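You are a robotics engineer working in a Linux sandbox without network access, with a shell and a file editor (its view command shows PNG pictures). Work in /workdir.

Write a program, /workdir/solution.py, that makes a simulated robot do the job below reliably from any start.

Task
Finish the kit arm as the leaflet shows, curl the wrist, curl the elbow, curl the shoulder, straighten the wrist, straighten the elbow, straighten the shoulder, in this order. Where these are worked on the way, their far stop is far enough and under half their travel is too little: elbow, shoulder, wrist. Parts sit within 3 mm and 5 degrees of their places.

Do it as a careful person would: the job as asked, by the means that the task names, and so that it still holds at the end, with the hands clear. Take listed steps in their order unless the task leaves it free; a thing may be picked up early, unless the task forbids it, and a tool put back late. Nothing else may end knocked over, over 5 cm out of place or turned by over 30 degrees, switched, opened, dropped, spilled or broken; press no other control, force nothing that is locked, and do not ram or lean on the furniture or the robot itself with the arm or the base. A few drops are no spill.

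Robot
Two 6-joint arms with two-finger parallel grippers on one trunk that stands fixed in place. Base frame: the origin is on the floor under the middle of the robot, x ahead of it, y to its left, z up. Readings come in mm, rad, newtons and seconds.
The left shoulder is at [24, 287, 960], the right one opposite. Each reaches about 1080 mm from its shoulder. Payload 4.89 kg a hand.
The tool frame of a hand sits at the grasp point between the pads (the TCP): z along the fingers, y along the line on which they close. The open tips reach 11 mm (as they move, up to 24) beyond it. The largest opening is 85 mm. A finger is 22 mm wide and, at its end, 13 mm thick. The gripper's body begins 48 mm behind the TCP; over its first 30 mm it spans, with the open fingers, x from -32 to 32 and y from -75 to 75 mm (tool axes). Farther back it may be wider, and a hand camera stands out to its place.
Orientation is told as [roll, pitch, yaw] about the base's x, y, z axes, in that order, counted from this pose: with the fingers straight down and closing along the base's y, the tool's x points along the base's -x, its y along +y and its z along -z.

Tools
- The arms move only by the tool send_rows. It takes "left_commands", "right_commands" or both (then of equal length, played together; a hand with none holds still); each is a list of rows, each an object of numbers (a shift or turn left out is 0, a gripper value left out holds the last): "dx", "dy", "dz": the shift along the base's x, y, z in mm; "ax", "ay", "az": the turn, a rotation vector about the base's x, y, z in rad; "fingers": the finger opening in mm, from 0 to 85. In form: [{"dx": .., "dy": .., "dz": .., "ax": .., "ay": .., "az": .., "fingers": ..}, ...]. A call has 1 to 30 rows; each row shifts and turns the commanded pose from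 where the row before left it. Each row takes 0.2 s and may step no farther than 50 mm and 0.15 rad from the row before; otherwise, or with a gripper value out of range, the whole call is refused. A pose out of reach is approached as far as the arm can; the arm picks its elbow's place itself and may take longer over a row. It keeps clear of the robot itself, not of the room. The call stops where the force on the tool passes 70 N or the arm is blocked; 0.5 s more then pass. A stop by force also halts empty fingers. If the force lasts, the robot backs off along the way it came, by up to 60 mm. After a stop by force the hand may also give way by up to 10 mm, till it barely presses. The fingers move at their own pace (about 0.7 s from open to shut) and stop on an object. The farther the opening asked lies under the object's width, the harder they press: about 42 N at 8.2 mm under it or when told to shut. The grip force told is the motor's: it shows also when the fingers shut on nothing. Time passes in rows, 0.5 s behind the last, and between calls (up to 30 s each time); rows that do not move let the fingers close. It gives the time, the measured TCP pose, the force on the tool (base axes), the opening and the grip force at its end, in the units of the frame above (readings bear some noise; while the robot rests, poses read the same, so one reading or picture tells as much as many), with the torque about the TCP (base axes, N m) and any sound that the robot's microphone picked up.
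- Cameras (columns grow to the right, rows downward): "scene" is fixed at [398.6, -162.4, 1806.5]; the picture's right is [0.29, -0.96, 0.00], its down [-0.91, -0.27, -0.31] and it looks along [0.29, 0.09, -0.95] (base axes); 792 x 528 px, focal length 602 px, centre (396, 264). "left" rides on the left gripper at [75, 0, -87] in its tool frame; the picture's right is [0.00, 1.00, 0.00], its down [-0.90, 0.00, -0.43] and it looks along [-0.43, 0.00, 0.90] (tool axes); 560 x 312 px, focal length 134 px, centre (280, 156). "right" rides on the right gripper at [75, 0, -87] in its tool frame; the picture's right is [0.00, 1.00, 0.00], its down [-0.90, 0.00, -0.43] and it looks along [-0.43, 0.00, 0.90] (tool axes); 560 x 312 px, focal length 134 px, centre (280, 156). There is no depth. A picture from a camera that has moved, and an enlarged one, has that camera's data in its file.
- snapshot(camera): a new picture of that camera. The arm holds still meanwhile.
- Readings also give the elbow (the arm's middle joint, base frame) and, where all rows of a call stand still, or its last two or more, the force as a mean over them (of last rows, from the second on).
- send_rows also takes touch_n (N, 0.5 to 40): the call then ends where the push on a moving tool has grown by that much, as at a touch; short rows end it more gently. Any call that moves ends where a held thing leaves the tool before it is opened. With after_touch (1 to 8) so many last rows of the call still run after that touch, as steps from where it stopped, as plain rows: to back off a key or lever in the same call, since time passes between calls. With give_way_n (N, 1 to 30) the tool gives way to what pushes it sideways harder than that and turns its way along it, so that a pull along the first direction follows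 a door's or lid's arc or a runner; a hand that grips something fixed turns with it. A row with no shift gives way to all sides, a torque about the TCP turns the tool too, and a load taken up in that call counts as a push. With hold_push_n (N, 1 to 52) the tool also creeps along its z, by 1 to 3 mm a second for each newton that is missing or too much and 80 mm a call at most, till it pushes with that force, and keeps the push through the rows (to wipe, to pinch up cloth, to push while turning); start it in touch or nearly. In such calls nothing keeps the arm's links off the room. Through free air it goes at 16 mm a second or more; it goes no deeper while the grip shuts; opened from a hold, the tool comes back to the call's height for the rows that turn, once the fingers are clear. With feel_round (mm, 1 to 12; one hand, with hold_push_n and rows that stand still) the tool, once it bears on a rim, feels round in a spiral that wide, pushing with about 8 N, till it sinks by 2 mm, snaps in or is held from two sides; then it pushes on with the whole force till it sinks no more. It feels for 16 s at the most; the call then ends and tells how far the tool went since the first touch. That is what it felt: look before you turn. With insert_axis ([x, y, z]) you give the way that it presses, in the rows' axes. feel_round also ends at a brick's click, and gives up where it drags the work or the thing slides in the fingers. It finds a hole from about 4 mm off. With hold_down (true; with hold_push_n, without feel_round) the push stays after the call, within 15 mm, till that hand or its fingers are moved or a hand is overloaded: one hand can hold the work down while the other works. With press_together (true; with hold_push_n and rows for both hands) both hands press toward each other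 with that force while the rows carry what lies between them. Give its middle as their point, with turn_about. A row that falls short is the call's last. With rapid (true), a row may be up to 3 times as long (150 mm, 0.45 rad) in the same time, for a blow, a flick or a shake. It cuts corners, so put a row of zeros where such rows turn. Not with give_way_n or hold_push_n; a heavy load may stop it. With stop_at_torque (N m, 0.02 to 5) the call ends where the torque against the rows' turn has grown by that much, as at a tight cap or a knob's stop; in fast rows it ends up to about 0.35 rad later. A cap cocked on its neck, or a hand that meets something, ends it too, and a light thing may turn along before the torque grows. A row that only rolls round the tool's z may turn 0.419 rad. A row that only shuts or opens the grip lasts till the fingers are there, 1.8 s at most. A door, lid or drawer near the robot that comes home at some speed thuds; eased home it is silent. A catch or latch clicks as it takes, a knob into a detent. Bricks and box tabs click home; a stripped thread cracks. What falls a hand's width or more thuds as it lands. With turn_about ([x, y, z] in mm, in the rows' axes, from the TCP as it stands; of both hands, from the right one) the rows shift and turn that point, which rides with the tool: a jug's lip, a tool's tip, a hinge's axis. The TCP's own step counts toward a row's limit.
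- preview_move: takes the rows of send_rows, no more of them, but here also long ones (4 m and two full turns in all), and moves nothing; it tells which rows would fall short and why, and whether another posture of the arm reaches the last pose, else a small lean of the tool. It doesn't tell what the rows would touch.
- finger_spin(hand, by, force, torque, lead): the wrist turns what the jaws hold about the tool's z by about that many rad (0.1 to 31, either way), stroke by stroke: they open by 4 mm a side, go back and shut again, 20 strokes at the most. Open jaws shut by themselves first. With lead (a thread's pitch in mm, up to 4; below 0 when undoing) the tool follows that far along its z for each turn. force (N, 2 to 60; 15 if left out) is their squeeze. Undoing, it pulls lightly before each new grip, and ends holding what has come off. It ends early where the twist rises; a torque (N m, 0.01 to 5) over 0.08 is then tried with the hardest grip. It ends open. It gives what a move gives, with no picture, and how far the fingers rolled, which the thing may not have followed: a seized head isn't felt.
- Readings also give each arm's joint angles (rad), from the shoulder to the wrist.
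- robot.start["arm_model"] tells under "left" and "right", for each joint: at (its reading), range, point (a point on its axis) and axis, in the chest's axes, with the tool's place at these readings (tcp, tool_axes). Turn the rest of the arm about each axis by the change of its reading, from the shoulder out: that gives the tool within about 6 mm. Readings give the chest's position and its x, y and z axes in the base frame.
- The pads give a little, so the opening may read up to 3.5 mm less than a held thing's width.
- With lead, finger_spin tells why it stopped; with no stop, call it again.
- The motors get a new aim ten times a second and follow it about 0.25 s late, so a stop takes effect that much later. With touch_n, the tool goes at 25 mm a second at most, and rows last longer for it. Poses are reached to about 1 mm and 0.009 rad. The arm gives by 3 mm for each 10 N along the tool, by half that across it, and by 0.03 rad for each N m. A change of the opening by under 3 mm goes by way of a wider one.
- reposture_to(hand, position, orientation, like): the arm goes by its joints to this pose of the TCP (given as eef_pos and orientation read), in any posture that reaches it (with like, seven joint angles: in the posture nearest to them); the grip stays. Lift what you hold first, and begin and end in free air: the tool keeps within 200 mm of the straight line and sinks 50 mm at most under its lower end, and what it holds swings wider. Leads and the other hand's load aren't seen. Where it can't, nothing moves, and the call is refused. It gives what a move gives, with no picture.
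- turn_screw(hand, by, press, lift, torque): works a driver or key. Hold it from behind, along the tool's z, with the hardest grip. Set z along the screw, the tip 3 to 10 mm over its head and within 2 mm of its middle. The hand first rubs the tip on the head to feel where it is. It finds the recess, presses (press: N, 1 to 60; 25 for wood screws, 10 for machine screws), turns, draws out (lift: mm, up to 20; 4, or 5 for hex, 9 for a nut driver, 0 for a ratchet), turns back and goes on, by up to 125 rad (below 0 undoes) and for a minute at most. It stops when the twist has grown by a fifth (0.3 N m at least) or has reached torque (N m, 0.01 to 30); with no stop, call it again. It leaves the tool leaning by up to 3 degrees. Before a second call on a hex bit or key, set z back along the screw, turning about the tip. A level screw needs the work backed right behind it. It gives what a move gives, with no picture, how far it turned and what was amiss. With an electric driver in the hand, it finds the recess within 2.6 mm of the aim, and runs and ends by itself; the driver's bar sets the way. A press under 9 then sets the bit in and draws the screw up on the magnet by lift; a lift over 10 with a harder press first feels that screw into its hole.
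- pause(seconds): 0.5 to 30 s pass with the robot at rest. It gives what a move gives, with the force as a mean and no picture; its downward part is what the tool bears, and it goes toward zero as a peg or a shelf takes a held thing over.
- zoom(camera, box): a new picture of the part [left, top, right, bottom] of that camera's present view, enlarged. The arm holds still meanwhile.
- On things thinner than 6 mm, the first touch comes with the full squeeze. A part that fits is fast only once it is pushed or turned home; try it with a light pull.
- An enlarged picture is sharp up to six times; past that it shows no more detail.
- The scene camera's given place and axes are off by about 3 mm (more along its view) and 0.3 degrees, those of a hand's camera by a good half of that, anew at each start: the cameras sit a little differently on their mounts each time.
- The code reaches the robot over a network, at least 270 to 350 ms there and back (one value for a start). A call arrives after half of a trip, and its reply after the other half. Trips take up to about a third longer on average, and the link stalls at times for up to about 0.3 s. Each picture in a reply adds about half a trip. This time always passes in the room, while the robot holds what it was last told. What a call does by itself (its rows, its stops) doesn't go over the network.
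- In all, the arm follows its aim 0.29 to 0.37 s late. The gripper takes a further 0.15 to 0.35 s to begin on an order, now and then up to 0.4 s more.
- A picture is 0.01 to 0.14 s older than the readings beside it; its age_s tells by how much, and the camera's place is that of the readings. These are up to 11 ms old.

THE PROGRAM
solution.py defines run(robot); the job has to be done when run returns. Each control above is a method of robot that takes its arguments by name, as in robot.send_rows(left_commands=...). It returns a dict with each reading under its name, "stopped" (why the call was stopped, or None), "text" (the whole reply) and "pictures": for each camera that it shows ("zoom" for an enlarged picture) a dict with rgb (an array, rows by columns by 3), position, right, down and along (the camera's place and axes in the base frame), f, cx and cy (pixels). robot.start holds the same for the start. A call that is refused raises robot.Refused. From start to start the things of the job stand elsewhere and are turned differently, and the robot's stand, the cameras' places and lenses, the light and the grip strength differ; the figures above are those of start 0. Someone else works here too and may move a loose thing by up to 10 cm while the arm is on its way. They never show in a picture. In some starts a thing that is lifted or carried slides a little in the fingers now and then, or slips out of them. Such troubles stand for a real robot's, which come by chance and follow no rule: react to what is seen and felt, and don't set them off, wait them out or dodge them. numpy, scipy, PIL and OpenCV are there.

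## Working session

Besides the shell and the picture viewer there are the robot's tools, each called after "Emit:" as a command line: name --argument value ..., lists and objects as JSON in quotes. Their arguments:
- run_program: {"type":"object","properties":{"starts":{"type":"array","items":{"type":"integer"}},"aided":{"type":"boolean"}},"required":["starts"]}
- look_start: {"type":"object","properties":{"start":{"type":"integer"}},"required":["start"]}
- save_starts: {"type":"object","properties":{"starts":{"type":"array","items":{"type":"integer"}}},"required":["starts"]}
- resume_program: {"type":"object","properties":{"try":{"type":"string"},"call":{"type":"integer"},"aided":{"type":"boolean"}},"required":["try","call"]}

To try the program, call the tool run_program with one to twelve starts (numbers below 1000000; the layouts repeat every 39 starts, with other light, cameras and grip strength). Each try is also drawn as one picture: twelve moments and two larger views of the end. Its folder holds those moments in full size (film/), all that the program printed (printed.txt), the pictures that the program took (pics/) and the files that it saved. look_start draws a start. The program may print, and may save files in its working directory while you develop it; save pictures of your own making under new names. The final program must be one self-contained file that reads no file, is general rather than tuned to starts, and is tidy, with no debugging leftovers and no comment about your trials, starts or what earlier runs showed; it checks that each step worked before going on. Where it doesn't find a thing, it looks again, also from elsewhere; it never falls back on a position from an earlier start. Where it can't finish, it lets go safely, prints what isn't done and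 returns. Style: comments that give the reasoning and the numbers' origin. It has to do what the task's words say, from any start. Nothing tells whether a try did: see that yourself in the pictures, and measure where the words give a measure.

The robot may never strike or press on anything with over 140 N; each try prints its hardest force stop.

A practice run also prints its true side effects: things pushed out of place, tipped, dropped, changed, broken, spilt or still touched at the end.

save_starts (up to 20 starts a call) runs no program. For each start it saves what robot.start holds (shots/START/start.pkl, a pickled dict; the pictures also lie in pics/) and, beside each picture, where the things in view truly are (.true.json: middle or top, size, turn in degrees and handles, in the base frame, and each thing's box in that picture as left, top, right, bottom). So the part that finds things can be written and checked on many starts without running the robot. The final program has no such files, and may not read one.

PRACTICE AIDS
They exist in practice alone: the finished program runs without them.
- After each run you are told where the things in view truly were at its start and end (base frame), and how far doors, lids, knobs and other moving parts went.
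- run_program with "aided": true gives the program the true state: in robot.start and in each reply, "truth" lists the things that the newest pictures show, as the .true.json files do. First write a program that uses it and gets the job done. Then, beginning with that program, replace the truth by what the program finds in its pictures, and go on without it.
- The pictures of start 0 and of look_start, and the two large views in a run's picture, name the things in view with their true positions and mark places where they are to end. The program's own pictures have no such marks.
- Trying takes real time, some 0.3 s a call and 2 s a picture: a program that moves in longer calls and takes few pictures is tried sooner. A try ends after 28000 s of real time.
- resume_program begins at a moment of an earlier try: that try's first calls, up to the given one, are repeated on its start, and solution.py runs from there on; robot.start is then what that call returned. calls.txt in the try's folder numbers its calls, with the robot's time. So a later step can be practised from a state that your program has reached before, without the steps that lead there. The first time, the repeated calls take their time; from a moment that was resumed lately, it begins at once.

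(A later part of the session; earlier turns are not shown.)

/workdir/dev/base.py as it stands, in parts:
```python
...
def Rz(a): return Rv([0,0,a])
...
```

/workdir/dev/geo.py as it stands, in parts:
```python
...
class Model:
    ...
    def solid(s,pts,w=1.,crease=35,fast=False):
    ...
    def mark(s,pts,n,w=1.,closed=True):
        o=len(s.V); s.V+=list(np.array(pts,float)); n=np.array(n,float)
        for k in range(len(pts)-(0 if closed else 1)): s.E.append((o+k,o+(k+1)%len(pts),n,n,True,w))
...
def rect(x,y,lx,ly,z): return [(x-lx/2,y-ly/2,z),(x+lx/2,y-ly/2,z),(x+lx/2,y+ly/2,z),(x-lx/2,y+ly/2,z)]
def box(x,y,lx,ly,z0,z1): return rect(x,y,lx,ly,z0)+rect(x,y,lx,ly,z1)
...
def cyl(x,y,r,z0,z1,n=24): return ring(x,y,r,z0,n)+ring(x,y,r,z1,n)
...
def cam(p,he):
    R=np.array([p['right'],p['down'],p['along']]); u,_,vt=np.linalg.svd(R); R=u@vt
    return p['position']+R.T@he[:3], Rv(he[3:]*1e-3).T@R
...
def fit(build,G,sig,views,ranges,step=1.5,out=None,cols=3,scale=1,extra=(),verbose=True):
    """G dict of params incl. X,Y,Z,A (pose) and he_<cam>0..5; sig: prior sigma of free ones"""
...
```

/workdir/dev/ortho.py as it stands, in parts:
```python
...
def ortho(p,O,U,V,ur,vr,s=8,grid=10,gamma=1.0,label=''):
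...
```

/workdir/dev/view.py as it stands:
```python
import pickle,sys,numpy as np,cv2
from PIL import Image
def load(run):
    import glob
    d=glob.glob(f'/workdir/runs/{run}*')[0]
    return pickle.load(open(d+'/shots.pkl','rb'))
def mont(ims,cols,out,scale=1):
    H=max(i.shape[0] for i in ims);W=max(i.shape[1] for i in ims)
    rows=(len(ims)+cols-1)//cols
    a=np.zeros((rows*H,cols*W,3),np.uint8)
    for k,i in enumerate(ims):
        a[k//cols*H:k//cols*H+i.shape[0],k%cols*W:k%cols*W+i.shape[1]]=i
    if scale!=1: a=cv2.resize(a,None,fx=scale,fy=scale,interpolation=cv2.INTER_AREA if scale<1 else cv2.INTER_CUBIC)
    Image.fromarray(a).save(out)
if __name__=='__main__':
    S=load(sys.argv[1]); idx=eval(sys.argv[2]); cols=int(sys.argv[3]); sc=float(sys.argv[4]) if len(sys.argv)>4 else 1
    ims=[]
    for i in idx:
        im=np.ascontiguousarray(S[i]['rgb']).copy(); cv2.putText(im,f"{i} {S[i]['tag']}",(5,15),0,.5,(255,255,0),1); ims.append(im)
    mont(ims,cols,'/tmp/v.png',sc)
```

View /tmp/v.png

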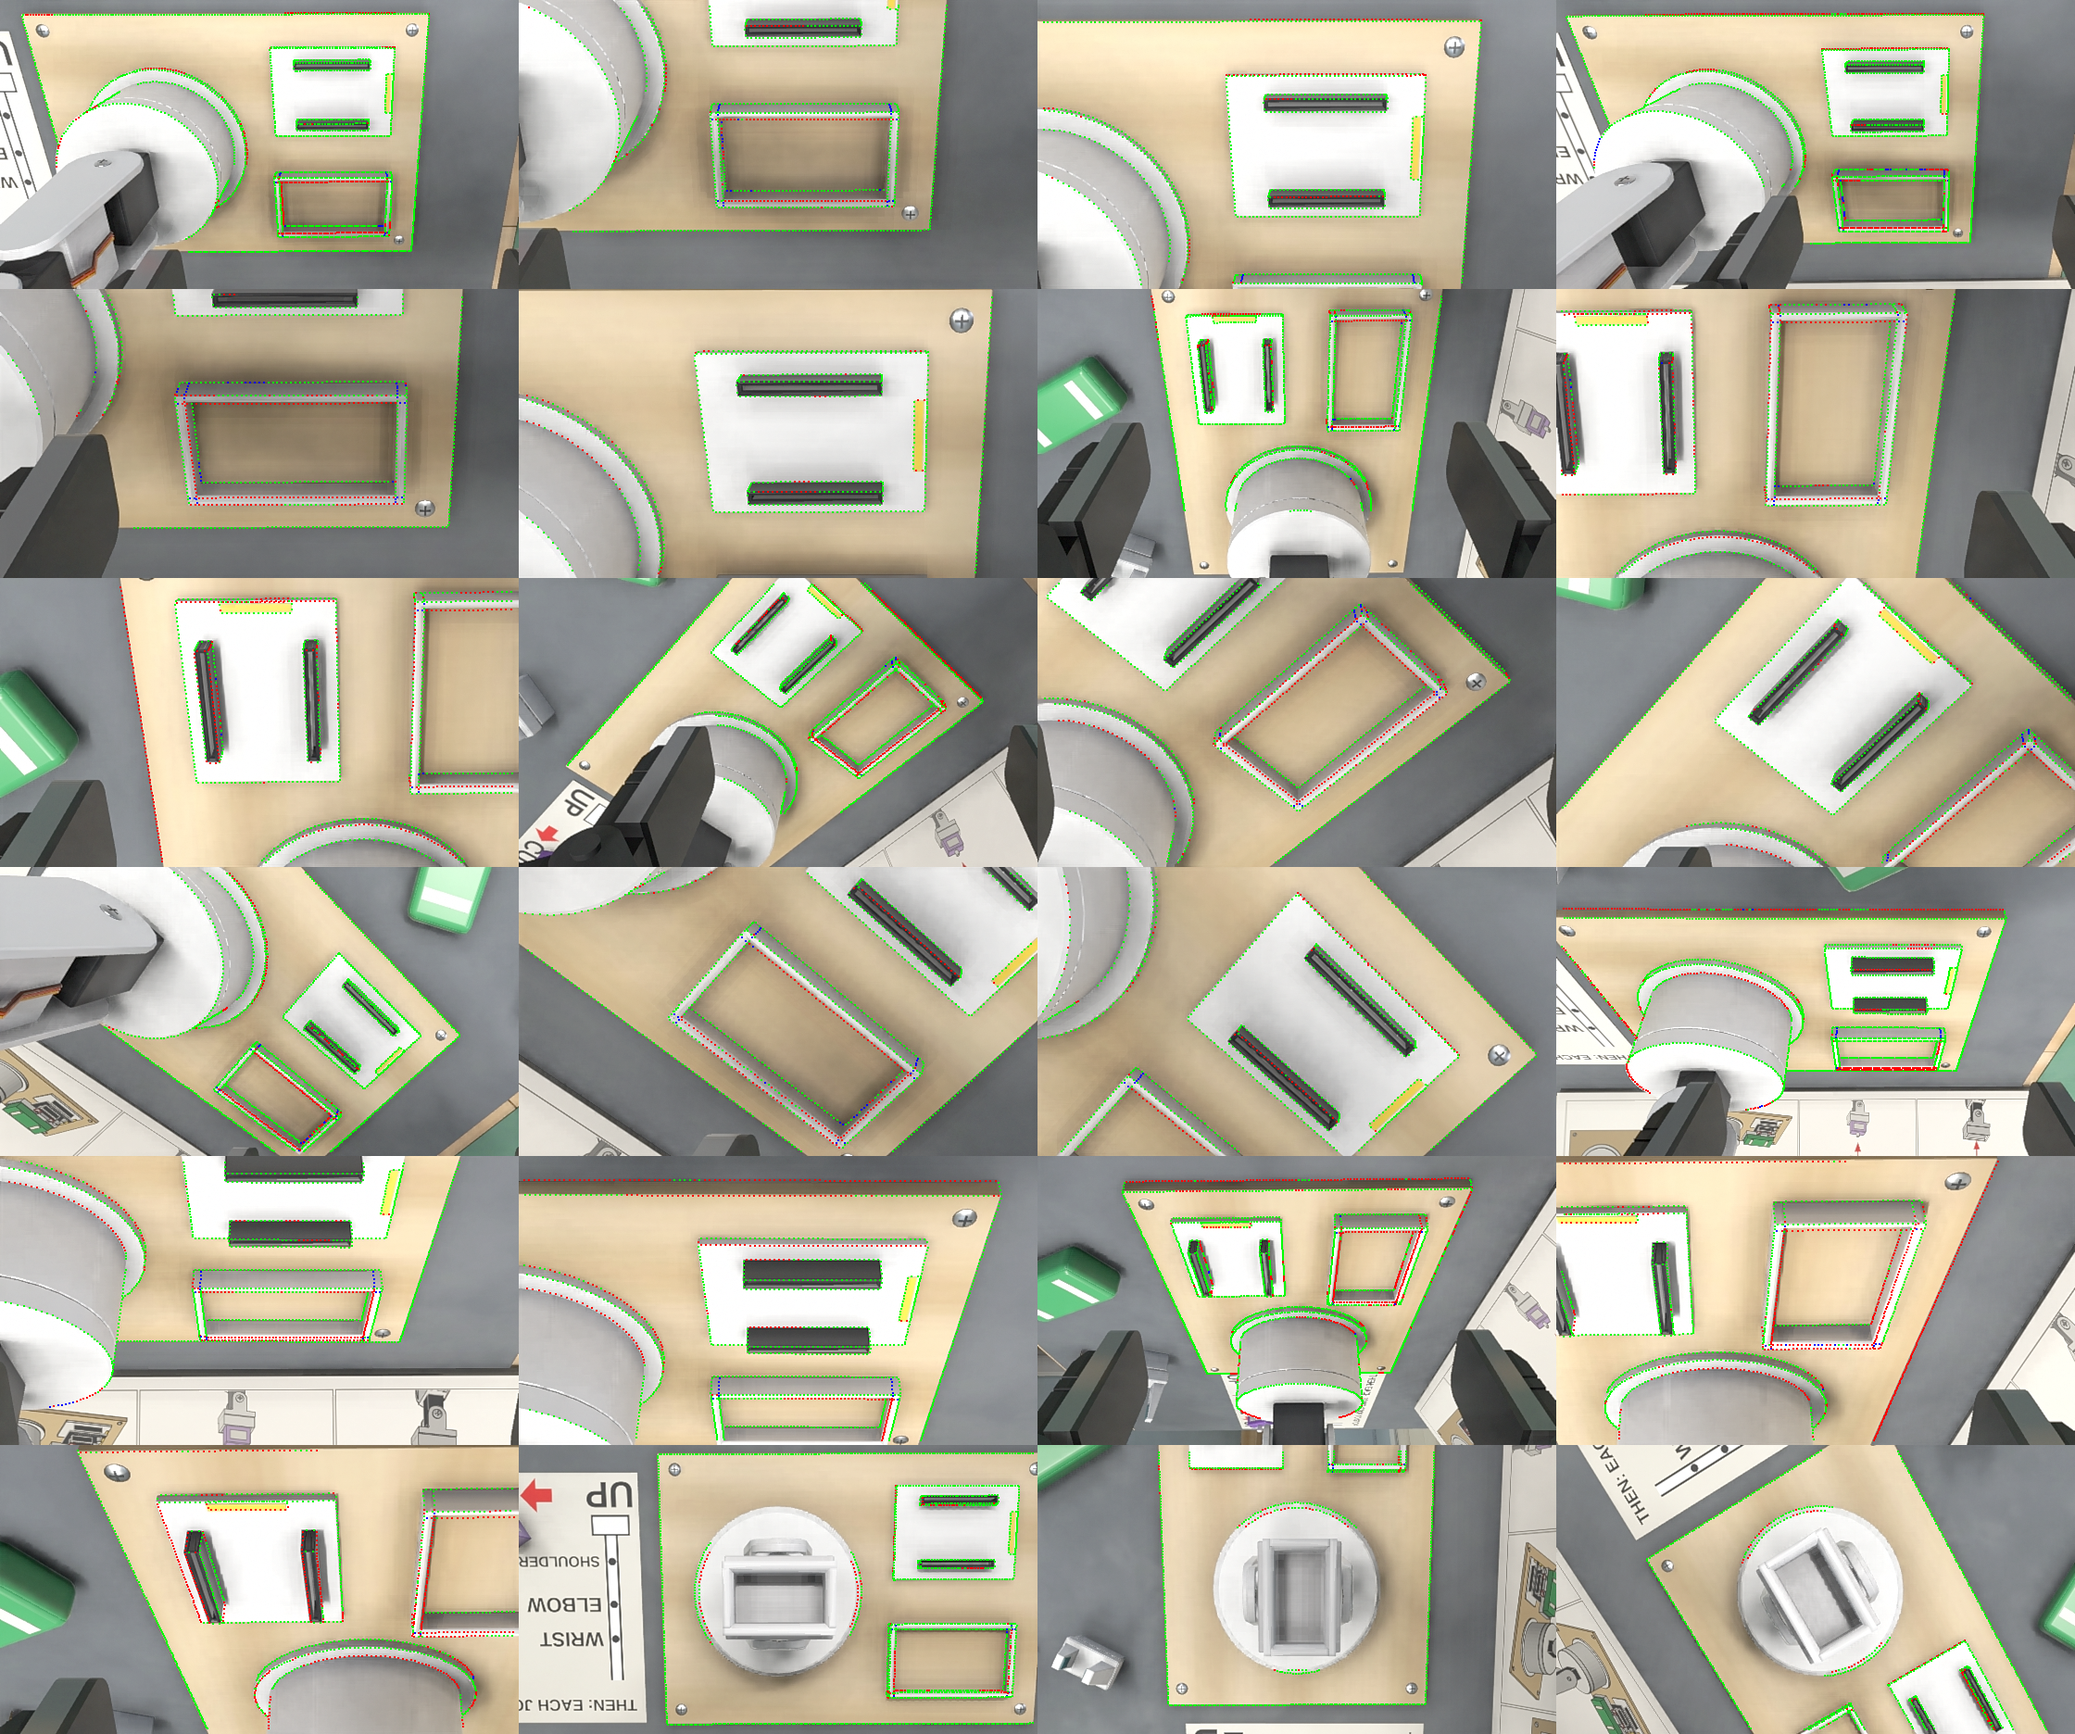

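```bash
cd /workdir/dev; cat > g2.py <<'E'
from g1 import *
S=load('004'); S6=load('006')
views=[p for p in S if p['f']>200]+S6[:3]
G=pickle.load(open('/tmp/kitG.pkl','rb')); G['B']=G['C']=0
sig={k:2 for k in G if k not in('cx','cy')}
G=fit(kit,G,sig,views,[1,1,.7,.5,.5,.5,.4,.4])
pickle.dump(G,open('/tmp/kitG2.pkl','wb'))
for k in range(7):
    fit(kit,G,dict(X=2,Y=2,Z=2,A=1),[p for p in S[4*k:4*k+4] if p['f']>200],[.7,.5,.5,.4])
E
python3 g2.py
cat > /tmp/a.py <<'E'
import sys; sys.path.insert(0,'/workdir/dev')
from ortho import *
import geo
G=pickle.load(open('/tmp/kitG2.pkl','rb')); he=np.array([G[f'left{k}'] for k in range(6)])
def fix(p):
    c,R=geo.cam(p,he); return {**p,'position':c,'right':R[0],'down':R[1],'along':R[2]}
S=[fix(p) for p in load('006')]; K=np.array([G['X'],G['Y'],742.])
ims=[ortho(S[0],K+[0,0,268],[0,-1,0],[1,0,0],(-22,22),(-18,18),12,grid=5,label='z268'),ortho(S[1],K+[0,0,268],[0,-1,0],[1,0,0],(-22,22),(-18,18),12,grid=5,label='z268'),
ortho(S[9],K+[-10,0,0],[0,-1,0],[0,0,1],(-22,22),(232,275),12,grid=5,label='x-10'),ortho(S[6],K+[-10,0,0],[0,-1,0],[0,0,1],(-22,22),(232,275),12,grid=5,label='x-10'),ortho(S[8],K+[0,15,0],[-1,0,0],[0,0,1],(-22,22),(232,275),12,grid=5,label='y15')]
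mont(ims,3,'/tmp/v1.png')
ims=[ortho(S[10],K+[-20,0,0],[0,-1,0],[0,0,1],(-35,35),(50,280),4.5,label='x-20'),ortho(S[12],K+[-25,0,0],[0,-1,0],[0,0,1],(-35,35),(50,280),4.5,label='x-25'),
ortho(S[18],K+[0,11,0],[-1,0,0],[0,0,1],(-35,35),(50,280),4.5,label='y11'),ortho(S[20],K+[0,12,0],[-1,0,0],[0,0,1],(-35,35),(50,280),4.5,label='y12')]
mont(ims,4,'/tmp/v2.png')
E
python3 /tmp/a.py
```

```text
X=657.59(0.03) Y=-0.28(0.03) Z=743.17(0.06) A=0.09(0.01) px=-0.13(0.03) py=45.18(0.03) plx=159.79(0.04) ply=229.67(0.04) pz=5.71(0.05) bx=-35.02(0.03) by=105.15(0.03) blx=53.61(0.03) bly=71.74(0.03) bz=8.65(0.05) yy=139.02(0.04) ylx=24.08(0.14) yly=4.09(0.04) yz=0.06(0.05) sx=-34.96(0.03) sd=18.02(0.01) sy=105.04(0.04) slx=4.48(0.02) sly=43.60(0.05) sz=17.12(0.05) tx=39.95(0.03) ty=105.07(0.03) tlx=44.25(0.03) tly=75.18(0.04) tw=3.00(0.02) tz=14.39(0.06) r1=50.02(0.02) z1=9.27(0.06) r2=42.86(0.02) z2=54.62(0.06) left0=-0.68(0.03) left1=-0.78(0.05) left2=-5.10(0.06) left3=1.56(0.13) left4=0.84(0.12) left5=0.57(0.18) B=-0.15(0.01) C=-0.09(0.01)
median res px 0.27530448915032724 n 28082
X=657.47(0.03) Y=-0.28(0.01) Z=743.18(0.05) A=0.07(0.01)
median res px 0.13820119316583307 n 3699
X=657.76(0.03) Y=-0.23(0.02) Z=743.14(0.04) A=0.10(0.01)
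median res px 0.19146172390709504 n 3253
X=657.76(0.03) Y=-0.23(0.03) Z=742.96(0.05) A=0.09(0.02)
median res px 0.17088956770624095 n 3264
X=657.69(0.03) Y=-0.30(0.02) Z=743.26(0.05) A=0.11(0.01)
median res px 0.14357191176471407 n 3412
X=657.49(0.03) Y=-0.29(0.01) Z=743.17(0.05) A=0.07(0.02)
median res px 0.14173955261637267 n 3157
X=657.37(0.04) Y=-0.41(0.01) Z=743.31(0.03) A=0.05(0.01)
median res px 0.18603361485039155 n 4279
X=657.33(0.02) Y=-0.39(0.04) Z=743.07(0.03) A=0.07(0.01)
median res px 0.21398016591612037 n 4187
```

View /tmp/v1.png

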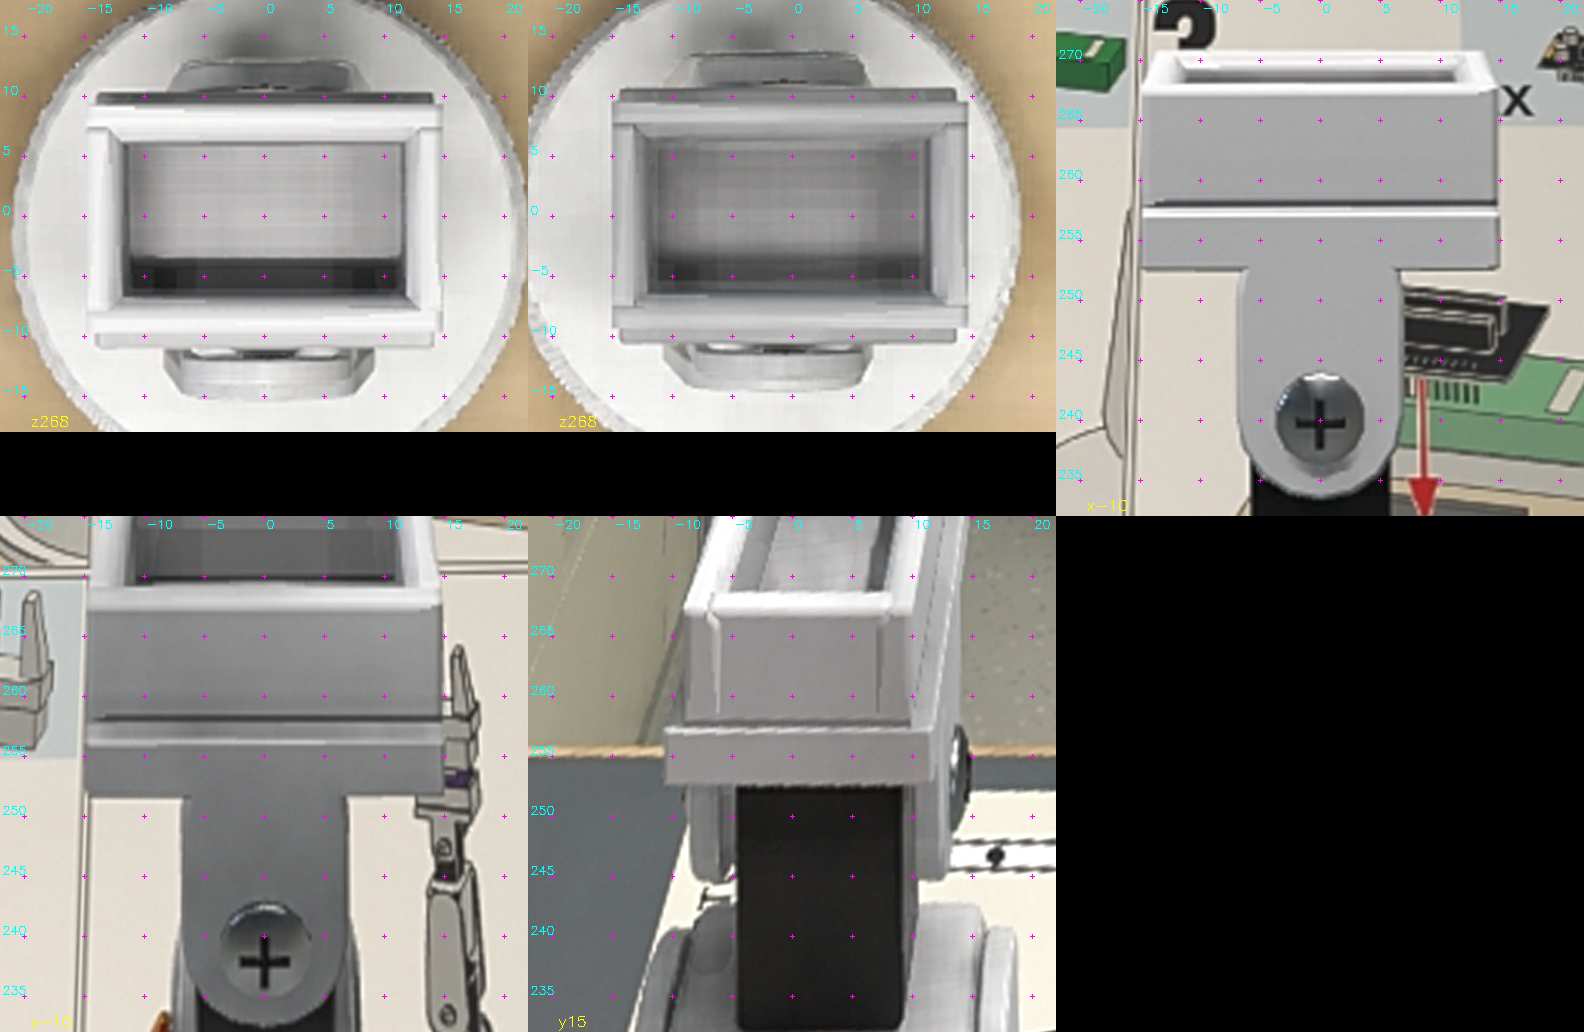

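View /tmp/v2.png

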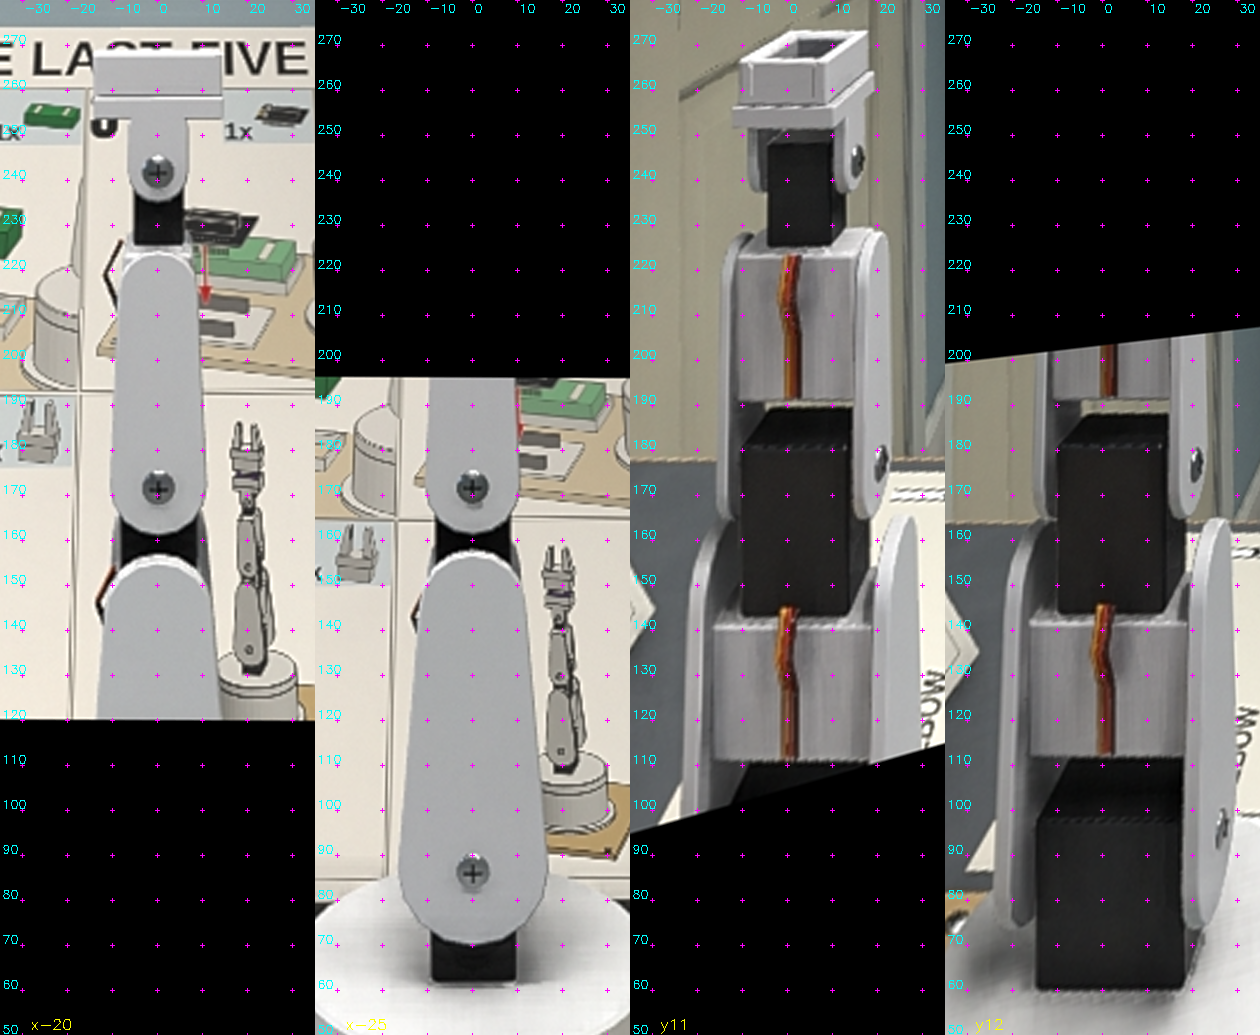

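```bash
cd /workdir/dev; cat > /tmp/a.py <<'E'
import sys; sys.path.insert(0,'/workdir/dev')
from ortho import *
import geo
G=pickle.load(open('/tmp/kitG2.pkl','rb')); he=np.array([G[f'left{k}'] for k in range(6)])
def fix(p):
    c,R=geo.cam(p,he if p['cam']=='left' else he*0); return {**p,'position':c,'right':R[0],'down':R[1],'along':R[2]}
S=[fix(p) for p in load('005')]
def top(i,c,yaw,z,h,s,**k):
    R=Rz(yaw*D); return ortho(S[i],[c[0],c[1],742+z],R[:,0],R[:,1],(-h[0],h[0]),(-h[1],h[1]),s,grid=5,label=f'{i} z{z}',**k)
def side(i,c,yaw,y,h,zr,s,**k):
    R=Rz(yaw*D); return ortho(S[i],np.array([c[0],c[1],742])+R[:,1]*y,R[:,0],[0,0,1],(-h,h),zr,s,grid=5,label=f'{i} y{y}',**k)
mont([top(0,(517,83),-150,19,(38,26),10),top(9,(508,194),120,10,(38,26),10),top(11,(508,194),120,18,(38,26),10,gamma=.6),side(15,(508,194),120,18,38,(-5,30),10,gamma=.5)],2,'/tmp/v1.png')
mont([top(17,(483,-47),65,10,(22,14),12),side(23,(483,-47),65,6,22,(-3,25),12,gamma=.6),top(26,(534,-43),-27,22,(22,14),12),top(26,(534,-43),-27,52,(22,14),12),top(35,(619,-159),32,27,(22,14),12),side(43,(619,-159),32,-6,22,(-2,36),12),side(33,(534,-43),-27,-9,22,(-2,56),10),side(33,(534,-43),-27,-4,22,(-2,56),10),side(32,(534,-43),63,14,22,(-2,56),10)],3,'/tmp/v2.png')
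E
python3 /tmp/a.py
```

```text
(no output)
```

View /tmp/v1.png

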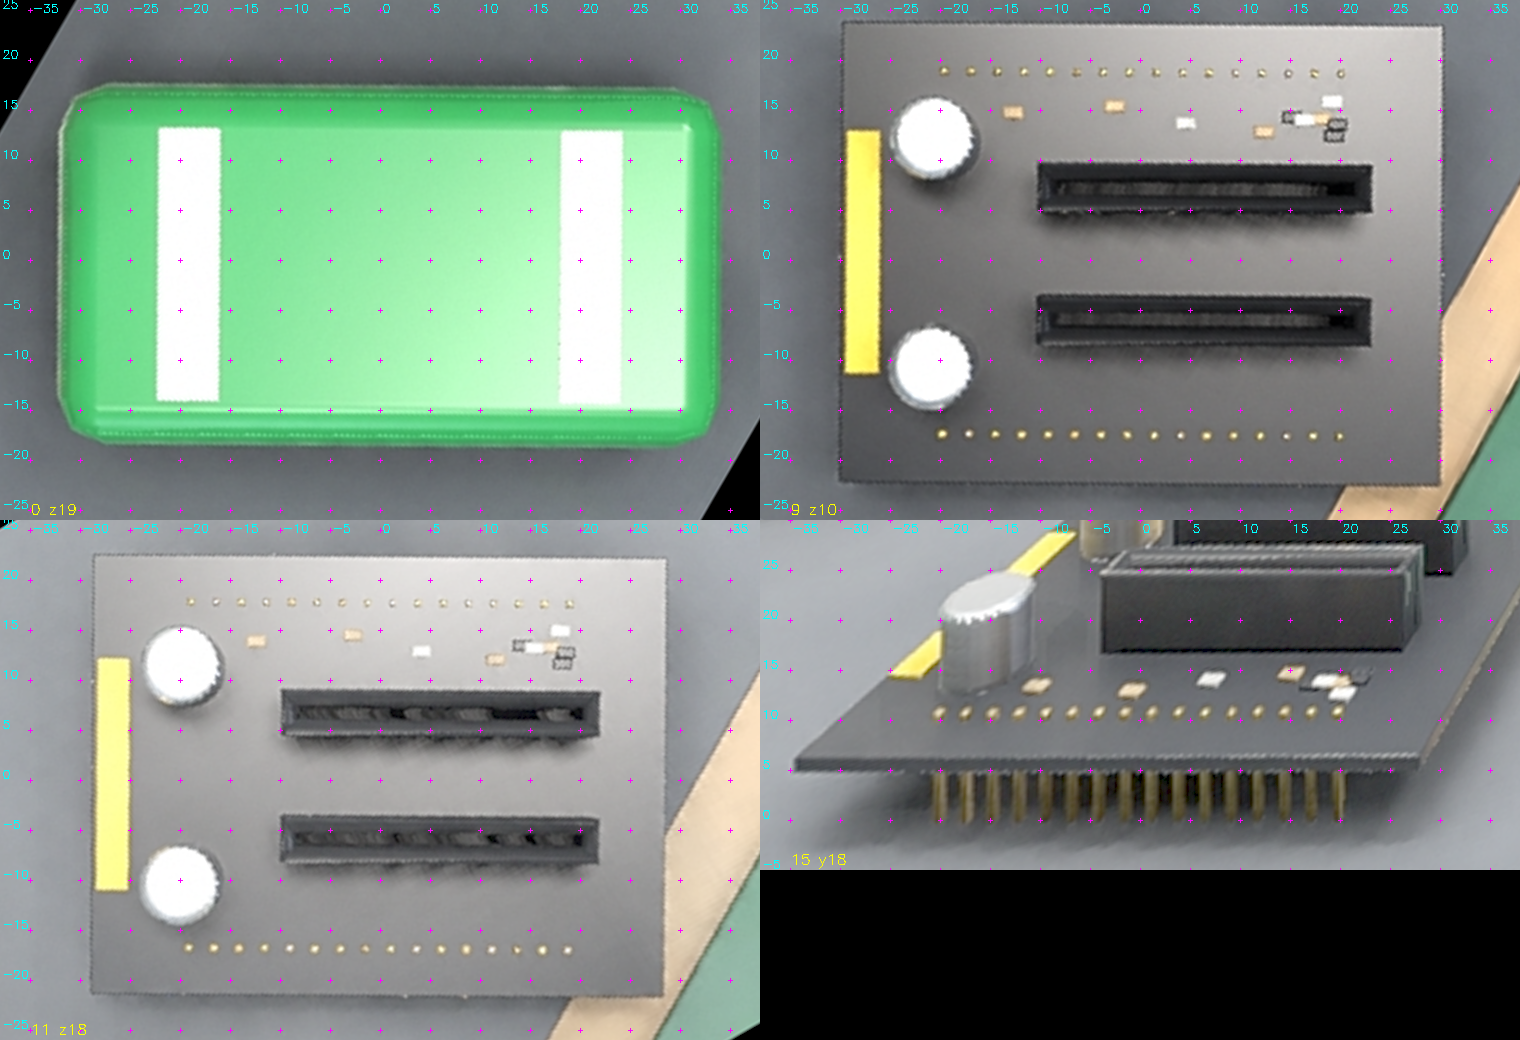

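View /tmp/v2.png

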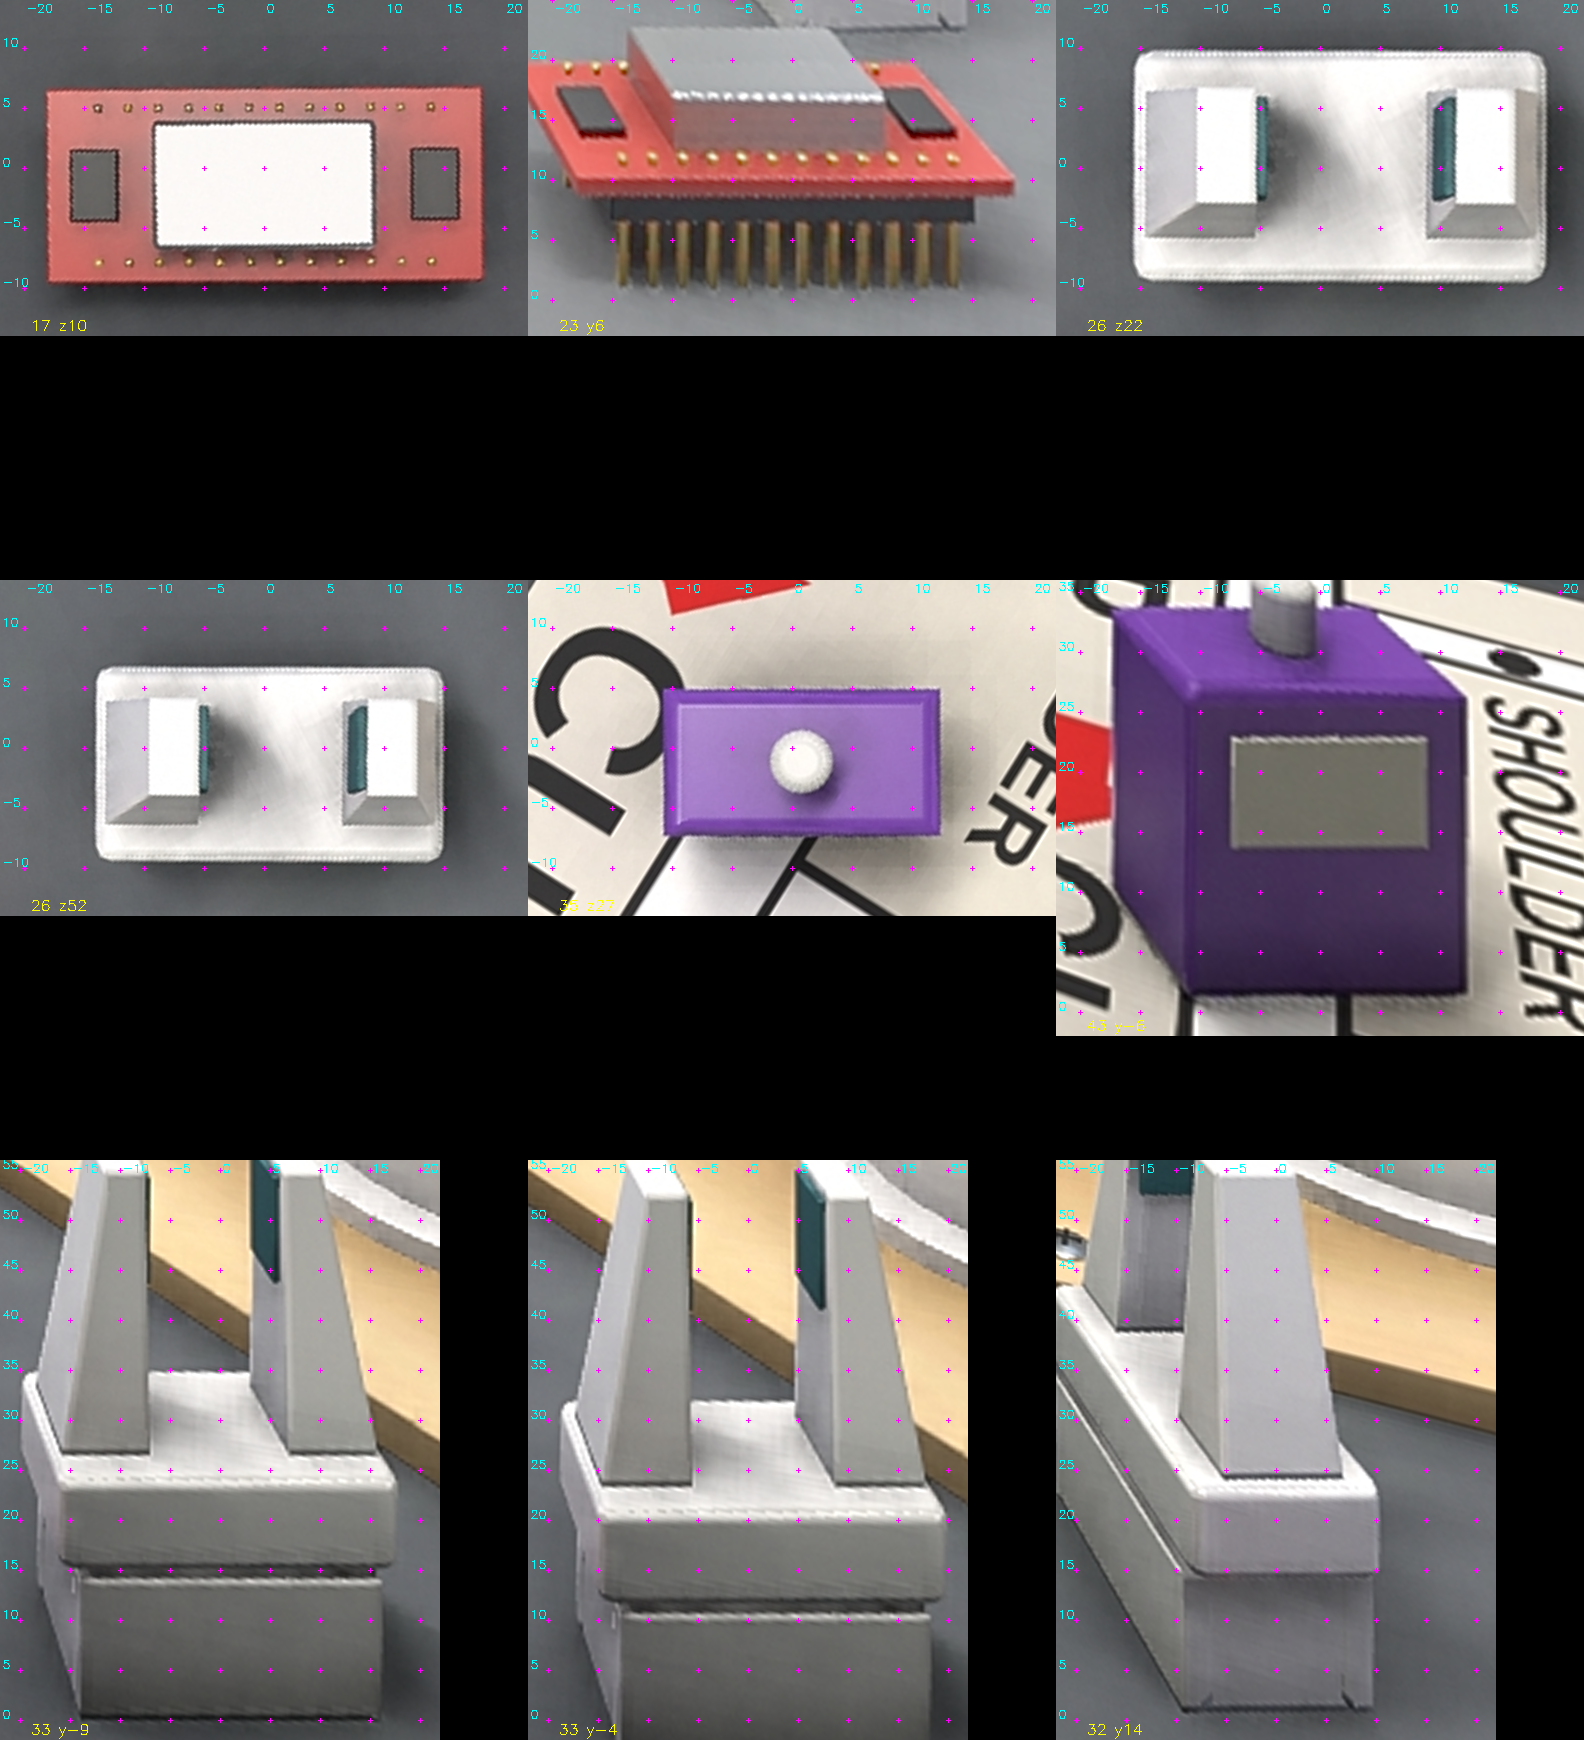

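```bash
cd /workdir/dev; cat > g3.py <<'E'
from geo import *
def rbox(lx,ly,z0,z1,c,x=0,y=0):
    return box(x,y,lx,ly-2*c,z0+c,z1-c)+box(x,y,lx-2*c,ly,z0+c,z1-c)+box(x,y,lx-2*c,ly-2*c,z0,z1)
def battery(g):
    m=Model(); c=g['c']; e=g['e']
    m.solid(rbox(g['lx'],g['ly'],0,g['h'],c)+box(0,0,g['lx']-2*e,g['ly']-2*e,c,g['h']-c)+box(0,0,g['lx']-2*c,g['ly']-2*e,e,g['h']-e)+box(0,0,g['lx']-2*e,g['ly']-2*c,e,g['h']-e),crease=100)
    for s in (-1,1): m.mark(rect(s*g['sx'],0,g['slx'],g['sly'],g['sz']),[0,0,1])
    return m
def board(g):
    m=Model()
    m.solid(box(0,0,g['lx'],g['ly'],g['z0'],g['z1']))
    m.mark(rect(g['yx'],0,g['ylx'],g['yly'],g['z1']+g['yz']),[0,0,1])
    for s in (-1,1):
        m.solid(box(g['sx'],s*g['sd'],g['slx'],g['sly'],g['z1'],g['sz']))
        m.solid(cyl(g['cx'],s*g['cy'],g['cr'],g['z1'],g['cz']))
    return m
def receiver(g):
    m=Model()
    m.solid(box(0,0,g['lx'],g['ly'],g['z0'],g['z1']))
    m.solid(box(0,0,g['clx'],g['cly'],g['z1'],g['cz']))
    for s in (-1,1): m.solid(box(s*g['kx'],0,g['klx'],g['kly'],g['z1'],g['kz']))
    return m
def servo(g):
    m=Model()
    m.solid(box(0,0,g['lx'],g['ly'],0,g['h']))
    m.solid(cyl(0,0,g['r'],g['h'],g['rz']))
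    for s in (-1,1): m.mark([(x*g['mx'],s*(g['ly']/2+.1),z) for x,z in [(-1,g['m0']),(1,g['m0']),(1,g['m1']),(-1,g['m1'])]],[0,s,0])
    return m
def claw(g):
    m=Model()
    m.solid(box(0,0,g['blx'],g['bly'],0,g['z0']))
    m.solid(box(0,0,g['lx'],g['ly'],g['z0'],g['z1']))
    for s in (-1,1):
        m.solid(rect(s*g['fx'],0,g['flx'],g['fly'],g['z1'])+rect(s*g['tx'],0,g['tlx'],g['tly'],g['h']))
        m.solid(box(s*g['px'],0,1,g['ply'],g['p0'],g['p1']))
    return m
def cup(g):
    m=Model()
    m.solid(box(0,0,g['blx'],g['bly'],g['z0'],g['z1']))
    for s in (-1,1):
        m.solid(box(s*(g['lx']-g['w'])/2,0,g['w'],g['ly'],g['z1'],g['h']))
        m.solid(box(0,s*(g['ly']-g['w'])/2,g['lx']-2*g['w'],g['w'],g['z1'],g['h']))
    return m
if __name__=='__main__':
    S=load('005'); K=pickle.load(open('/tmp/kitG2.pkl','rb')); he={f'left{k}':K[f'left{k}'] for k in range(6)}
    P=dict(X=2,Y=2,Z=2,A=2)
    def go(f,G,views,name,hes={}):
        G=fit(f,G,{**P,**hes},views,[3,2,2,1.5,1,1],step=.8)
        G=fit(f,G,{**{k:1 for k in G if k[:4] not in('left','righ')},**hes},views,[1,1,.7,.5,.5,.4,.4,.3],step=.8,out=f'/tmp/{name}.png')
        return G
    go(battery,dict(X=517,Y=83,Z=742.5,A=-150,lx=68,ly=37,h=19,c=4,e=1.2,sx=20,slx=6,sly=27,sz=19.1,**he),S[:9],'battery')
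    go(board,dict(X=508,Y=194,Z=742.5,A=120,lx=60,ly=46,z0=8.5,z1=10,yx=-27.8,ylx=3.4,yly=24,yz=.1,sx=6,sd=6.3,slx=32,sly=4.5,sz=18.5,cx=-20,cy=11,cr=4,cz=19,**he),S[9:17],'board')
    hr={f'right{k}':0 for k in range(6)}; hs={k:3 for k in hr}
    G=go(receiver,dict(X=483,Y=-47,Z=742.5,A=65,lx=36,ly=16,z0=8.5,z1=10,clx=18,cly=10,cz=15,kx=14,klx=4,kly=6,kz=11,**hr),S[17:26],'receiver',hs)
    hr={k:G[k] for k in hr}; hs={k:.5 for k in hr}
    go(servo,dict(X=619,Y=-159,Z=743,A=32,lx=23,ly=12,h=26,r=2.5,rz=32,mx=8,m0=12.5,m1=21.5,**hr),S[35:44],'servo',hs)
    go(claw,dict(X=534,Y=-43,Z=742.5,A=-27,blx=30,bly=19,z0=14,lx=34,ly=19,z1=22,fx=11.5,flx=9,fly=12,tx=9,tlx=4,tly=8,h=52,px=6.7,ply=7,p0=39,p1=51,**hr),S[26:35],'claw',hs)
    go(cup,dict(X=657.6,Y=-.2,Z=742.5,A=0,blx=22,bly=29.6,z0=252.5,z1=257,lx=18.6,ly=29.6,w=3,h=267.5,**he),load('006')[:10],'cup')
E
python3 g3.py; python3 -c "
from view import *
mont([np.array(Image.open(f'/tmp/{n}.png'))[:936] for n in ['board','claw']],1,'/tmp/v1.png')"
```

```text
X=516.01(0.02) Y=82.94(0.02) Z=742.37(0.03) A=-150.42(0.05)
median res px 0.495741361184983 n 3854
X=516.01(0.01) Y=82.94(0.01) Z=742.17(0.06) A=-150.43(0.03) lx=68.16(0.05) ly=37.12(0.04) h=19.52(0.10) c=5.12(0.07) e=1.56(0.02) sx=20.05(0.01) slx=6.08(0.02) sly=27.14(0.05) sz=19.43(0.07)
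median res px 0.399201570662584 n 3824
X=507.44(0.02) Y=193.75(0.02) Z=742.49(0.03) A=119.61(0.04)
median res px 0.619238420560351 n 5879
X=507.41(0.01) Y=193.86(0.01) Z=742.23(0.45) A=119.67(0.03) lx=59.63(0.03) ly=45.91(0.03) z0=8.66(0.45) z1=10.22(0.45) yx=-27.82(0.03) ylx=3.36(0.04) yly=24.22(0.13) yz=0.64(0.05) sx=5.89(0.03) sd=6.31(0.01) slx=31.65(0.05) sly=4.64(0.02) sz=18.76(0.45) cx=-20.15(0.03) cy=11.04(0.02) cr=3.84(0.02) cz=18.11(0.45)
median res px 0.4376193804908562 n 5788
X=483.81(0.03) Y=-48.31(0.03) Z=742.30(0.07) A=65.33(0.16) right0=-0.88(0.13) right1=-0.42(0.15) right2=0.02(0.22) right3=-0.02(0.88) right4=0.60(0.74) right5=0.97(2.29)
median res px 0.49451251768843735 n 2809
X=483.80(0.01) Y=-48.33(0.02) Z=742.36(0.45) A=65.27(0.10) lx=36.33(0.14) ly=16.09(0.07) z0=8.55(0.45) z1=10.08(0.45) clx=17.70(0.08) cly=9.88(0.05) cz=14.85(0.45) kx=14.16(0.06) klx=4.04(0.04) kly=6.08(0.05) kz=11.08(0.45) right0=-0.96(0.07) right1=-0.35(0.15) right2=-0.99(0.69) right3=-0.89(0.47) right4=0.73(0.44) right5=2.51(1.63)
median res px 0.40431808464543095 n 2837
X=620.06(0.03) Y=-160.14(0.04) Z=743.27(0.08) A=31.82(0.16) right0=-0.91(0.09) right1=-0.09(0.10) right2=-1.10(0.26) right3=-0.51(0.47) right4=1.19(0.40) right5=2.54(0.49)
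median res px 0.8855496607988365 n 2331
X=620.02(0.02) Y=-160.16(0.02) Z=743.91(0.06) A=32.03(0.08) lx=23.11(0.06) ly=12.30(0.04) h=24.80(0.07) r=2.55(0.02) rz=30.73(0.09) mx=8.16(0.05) m0=12.38(0.07) m1=21.68(0.07) right0=-1.08(0.06) right1=-0.02(0.11) right2=-1.24(0.42) right3=0.26(0.41) right4=1.98(0.30) right5=2.60(0.47)
median res px 0.40047832345462286 n 2309
X=535.11(0.02) Y=-44.38(0.03) Z=743.17(0.06) A=-27.22(0.08) right0=-0.91(0.07) right1=-0.57(0.08) right2=0.28(0.16) right3=-0.77(0.44) right4=0.03(0.34) right5=2.17(0.46)
median res px 0.7765004130411061 n 4664
X=535.13(0.01) Y=-44.39(0.01) Z=742.92(0.06) A=-27.20(0.05) blx=29.98(0.08) bly=19.06(0.06) z0=13.53(0.05) lx=33.91(0.08) ly=18.96(0.05) z1=22.74(0.06) fx=11.59(0.03) flx=8.98(0.05) fly=11.95(0.06) tx=9.06(0.02) tlx=4.21(0.03) tly=8.23(0.04) h=51.29(0.10) px=7.44(0.02) ply=7.33(0.07) p0=38.82(0.11) p1=51.33(0.11) right0=-0.74(0.04) right1=-0.60(0.09) right2=0.34(0.37) right3=-0.76(0.32) right4=-0.88(0.23) right5=1.53(0.40)
median res px 0.4256451910519452 n 4773
X=657.27(0.02) Y=-0.22(0.02) Z=742.15(0.03) A=0.24(0.10)
median res px 1.085730483136799 n 4363
X=657.41(0.01) Y=-0.20(0.01) Z=742.07(0.50) A=0.17(0.05) blx=22.38(0.04) bly=29.71(0.05) z0=252.58(0.50) z1=257.42(0.50) lx=19.06(0.03) ly=29.98(0.03) w=2.98(0.02) h=266.92(0.50)
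median res px 0.5188671218204141 n 4385
```

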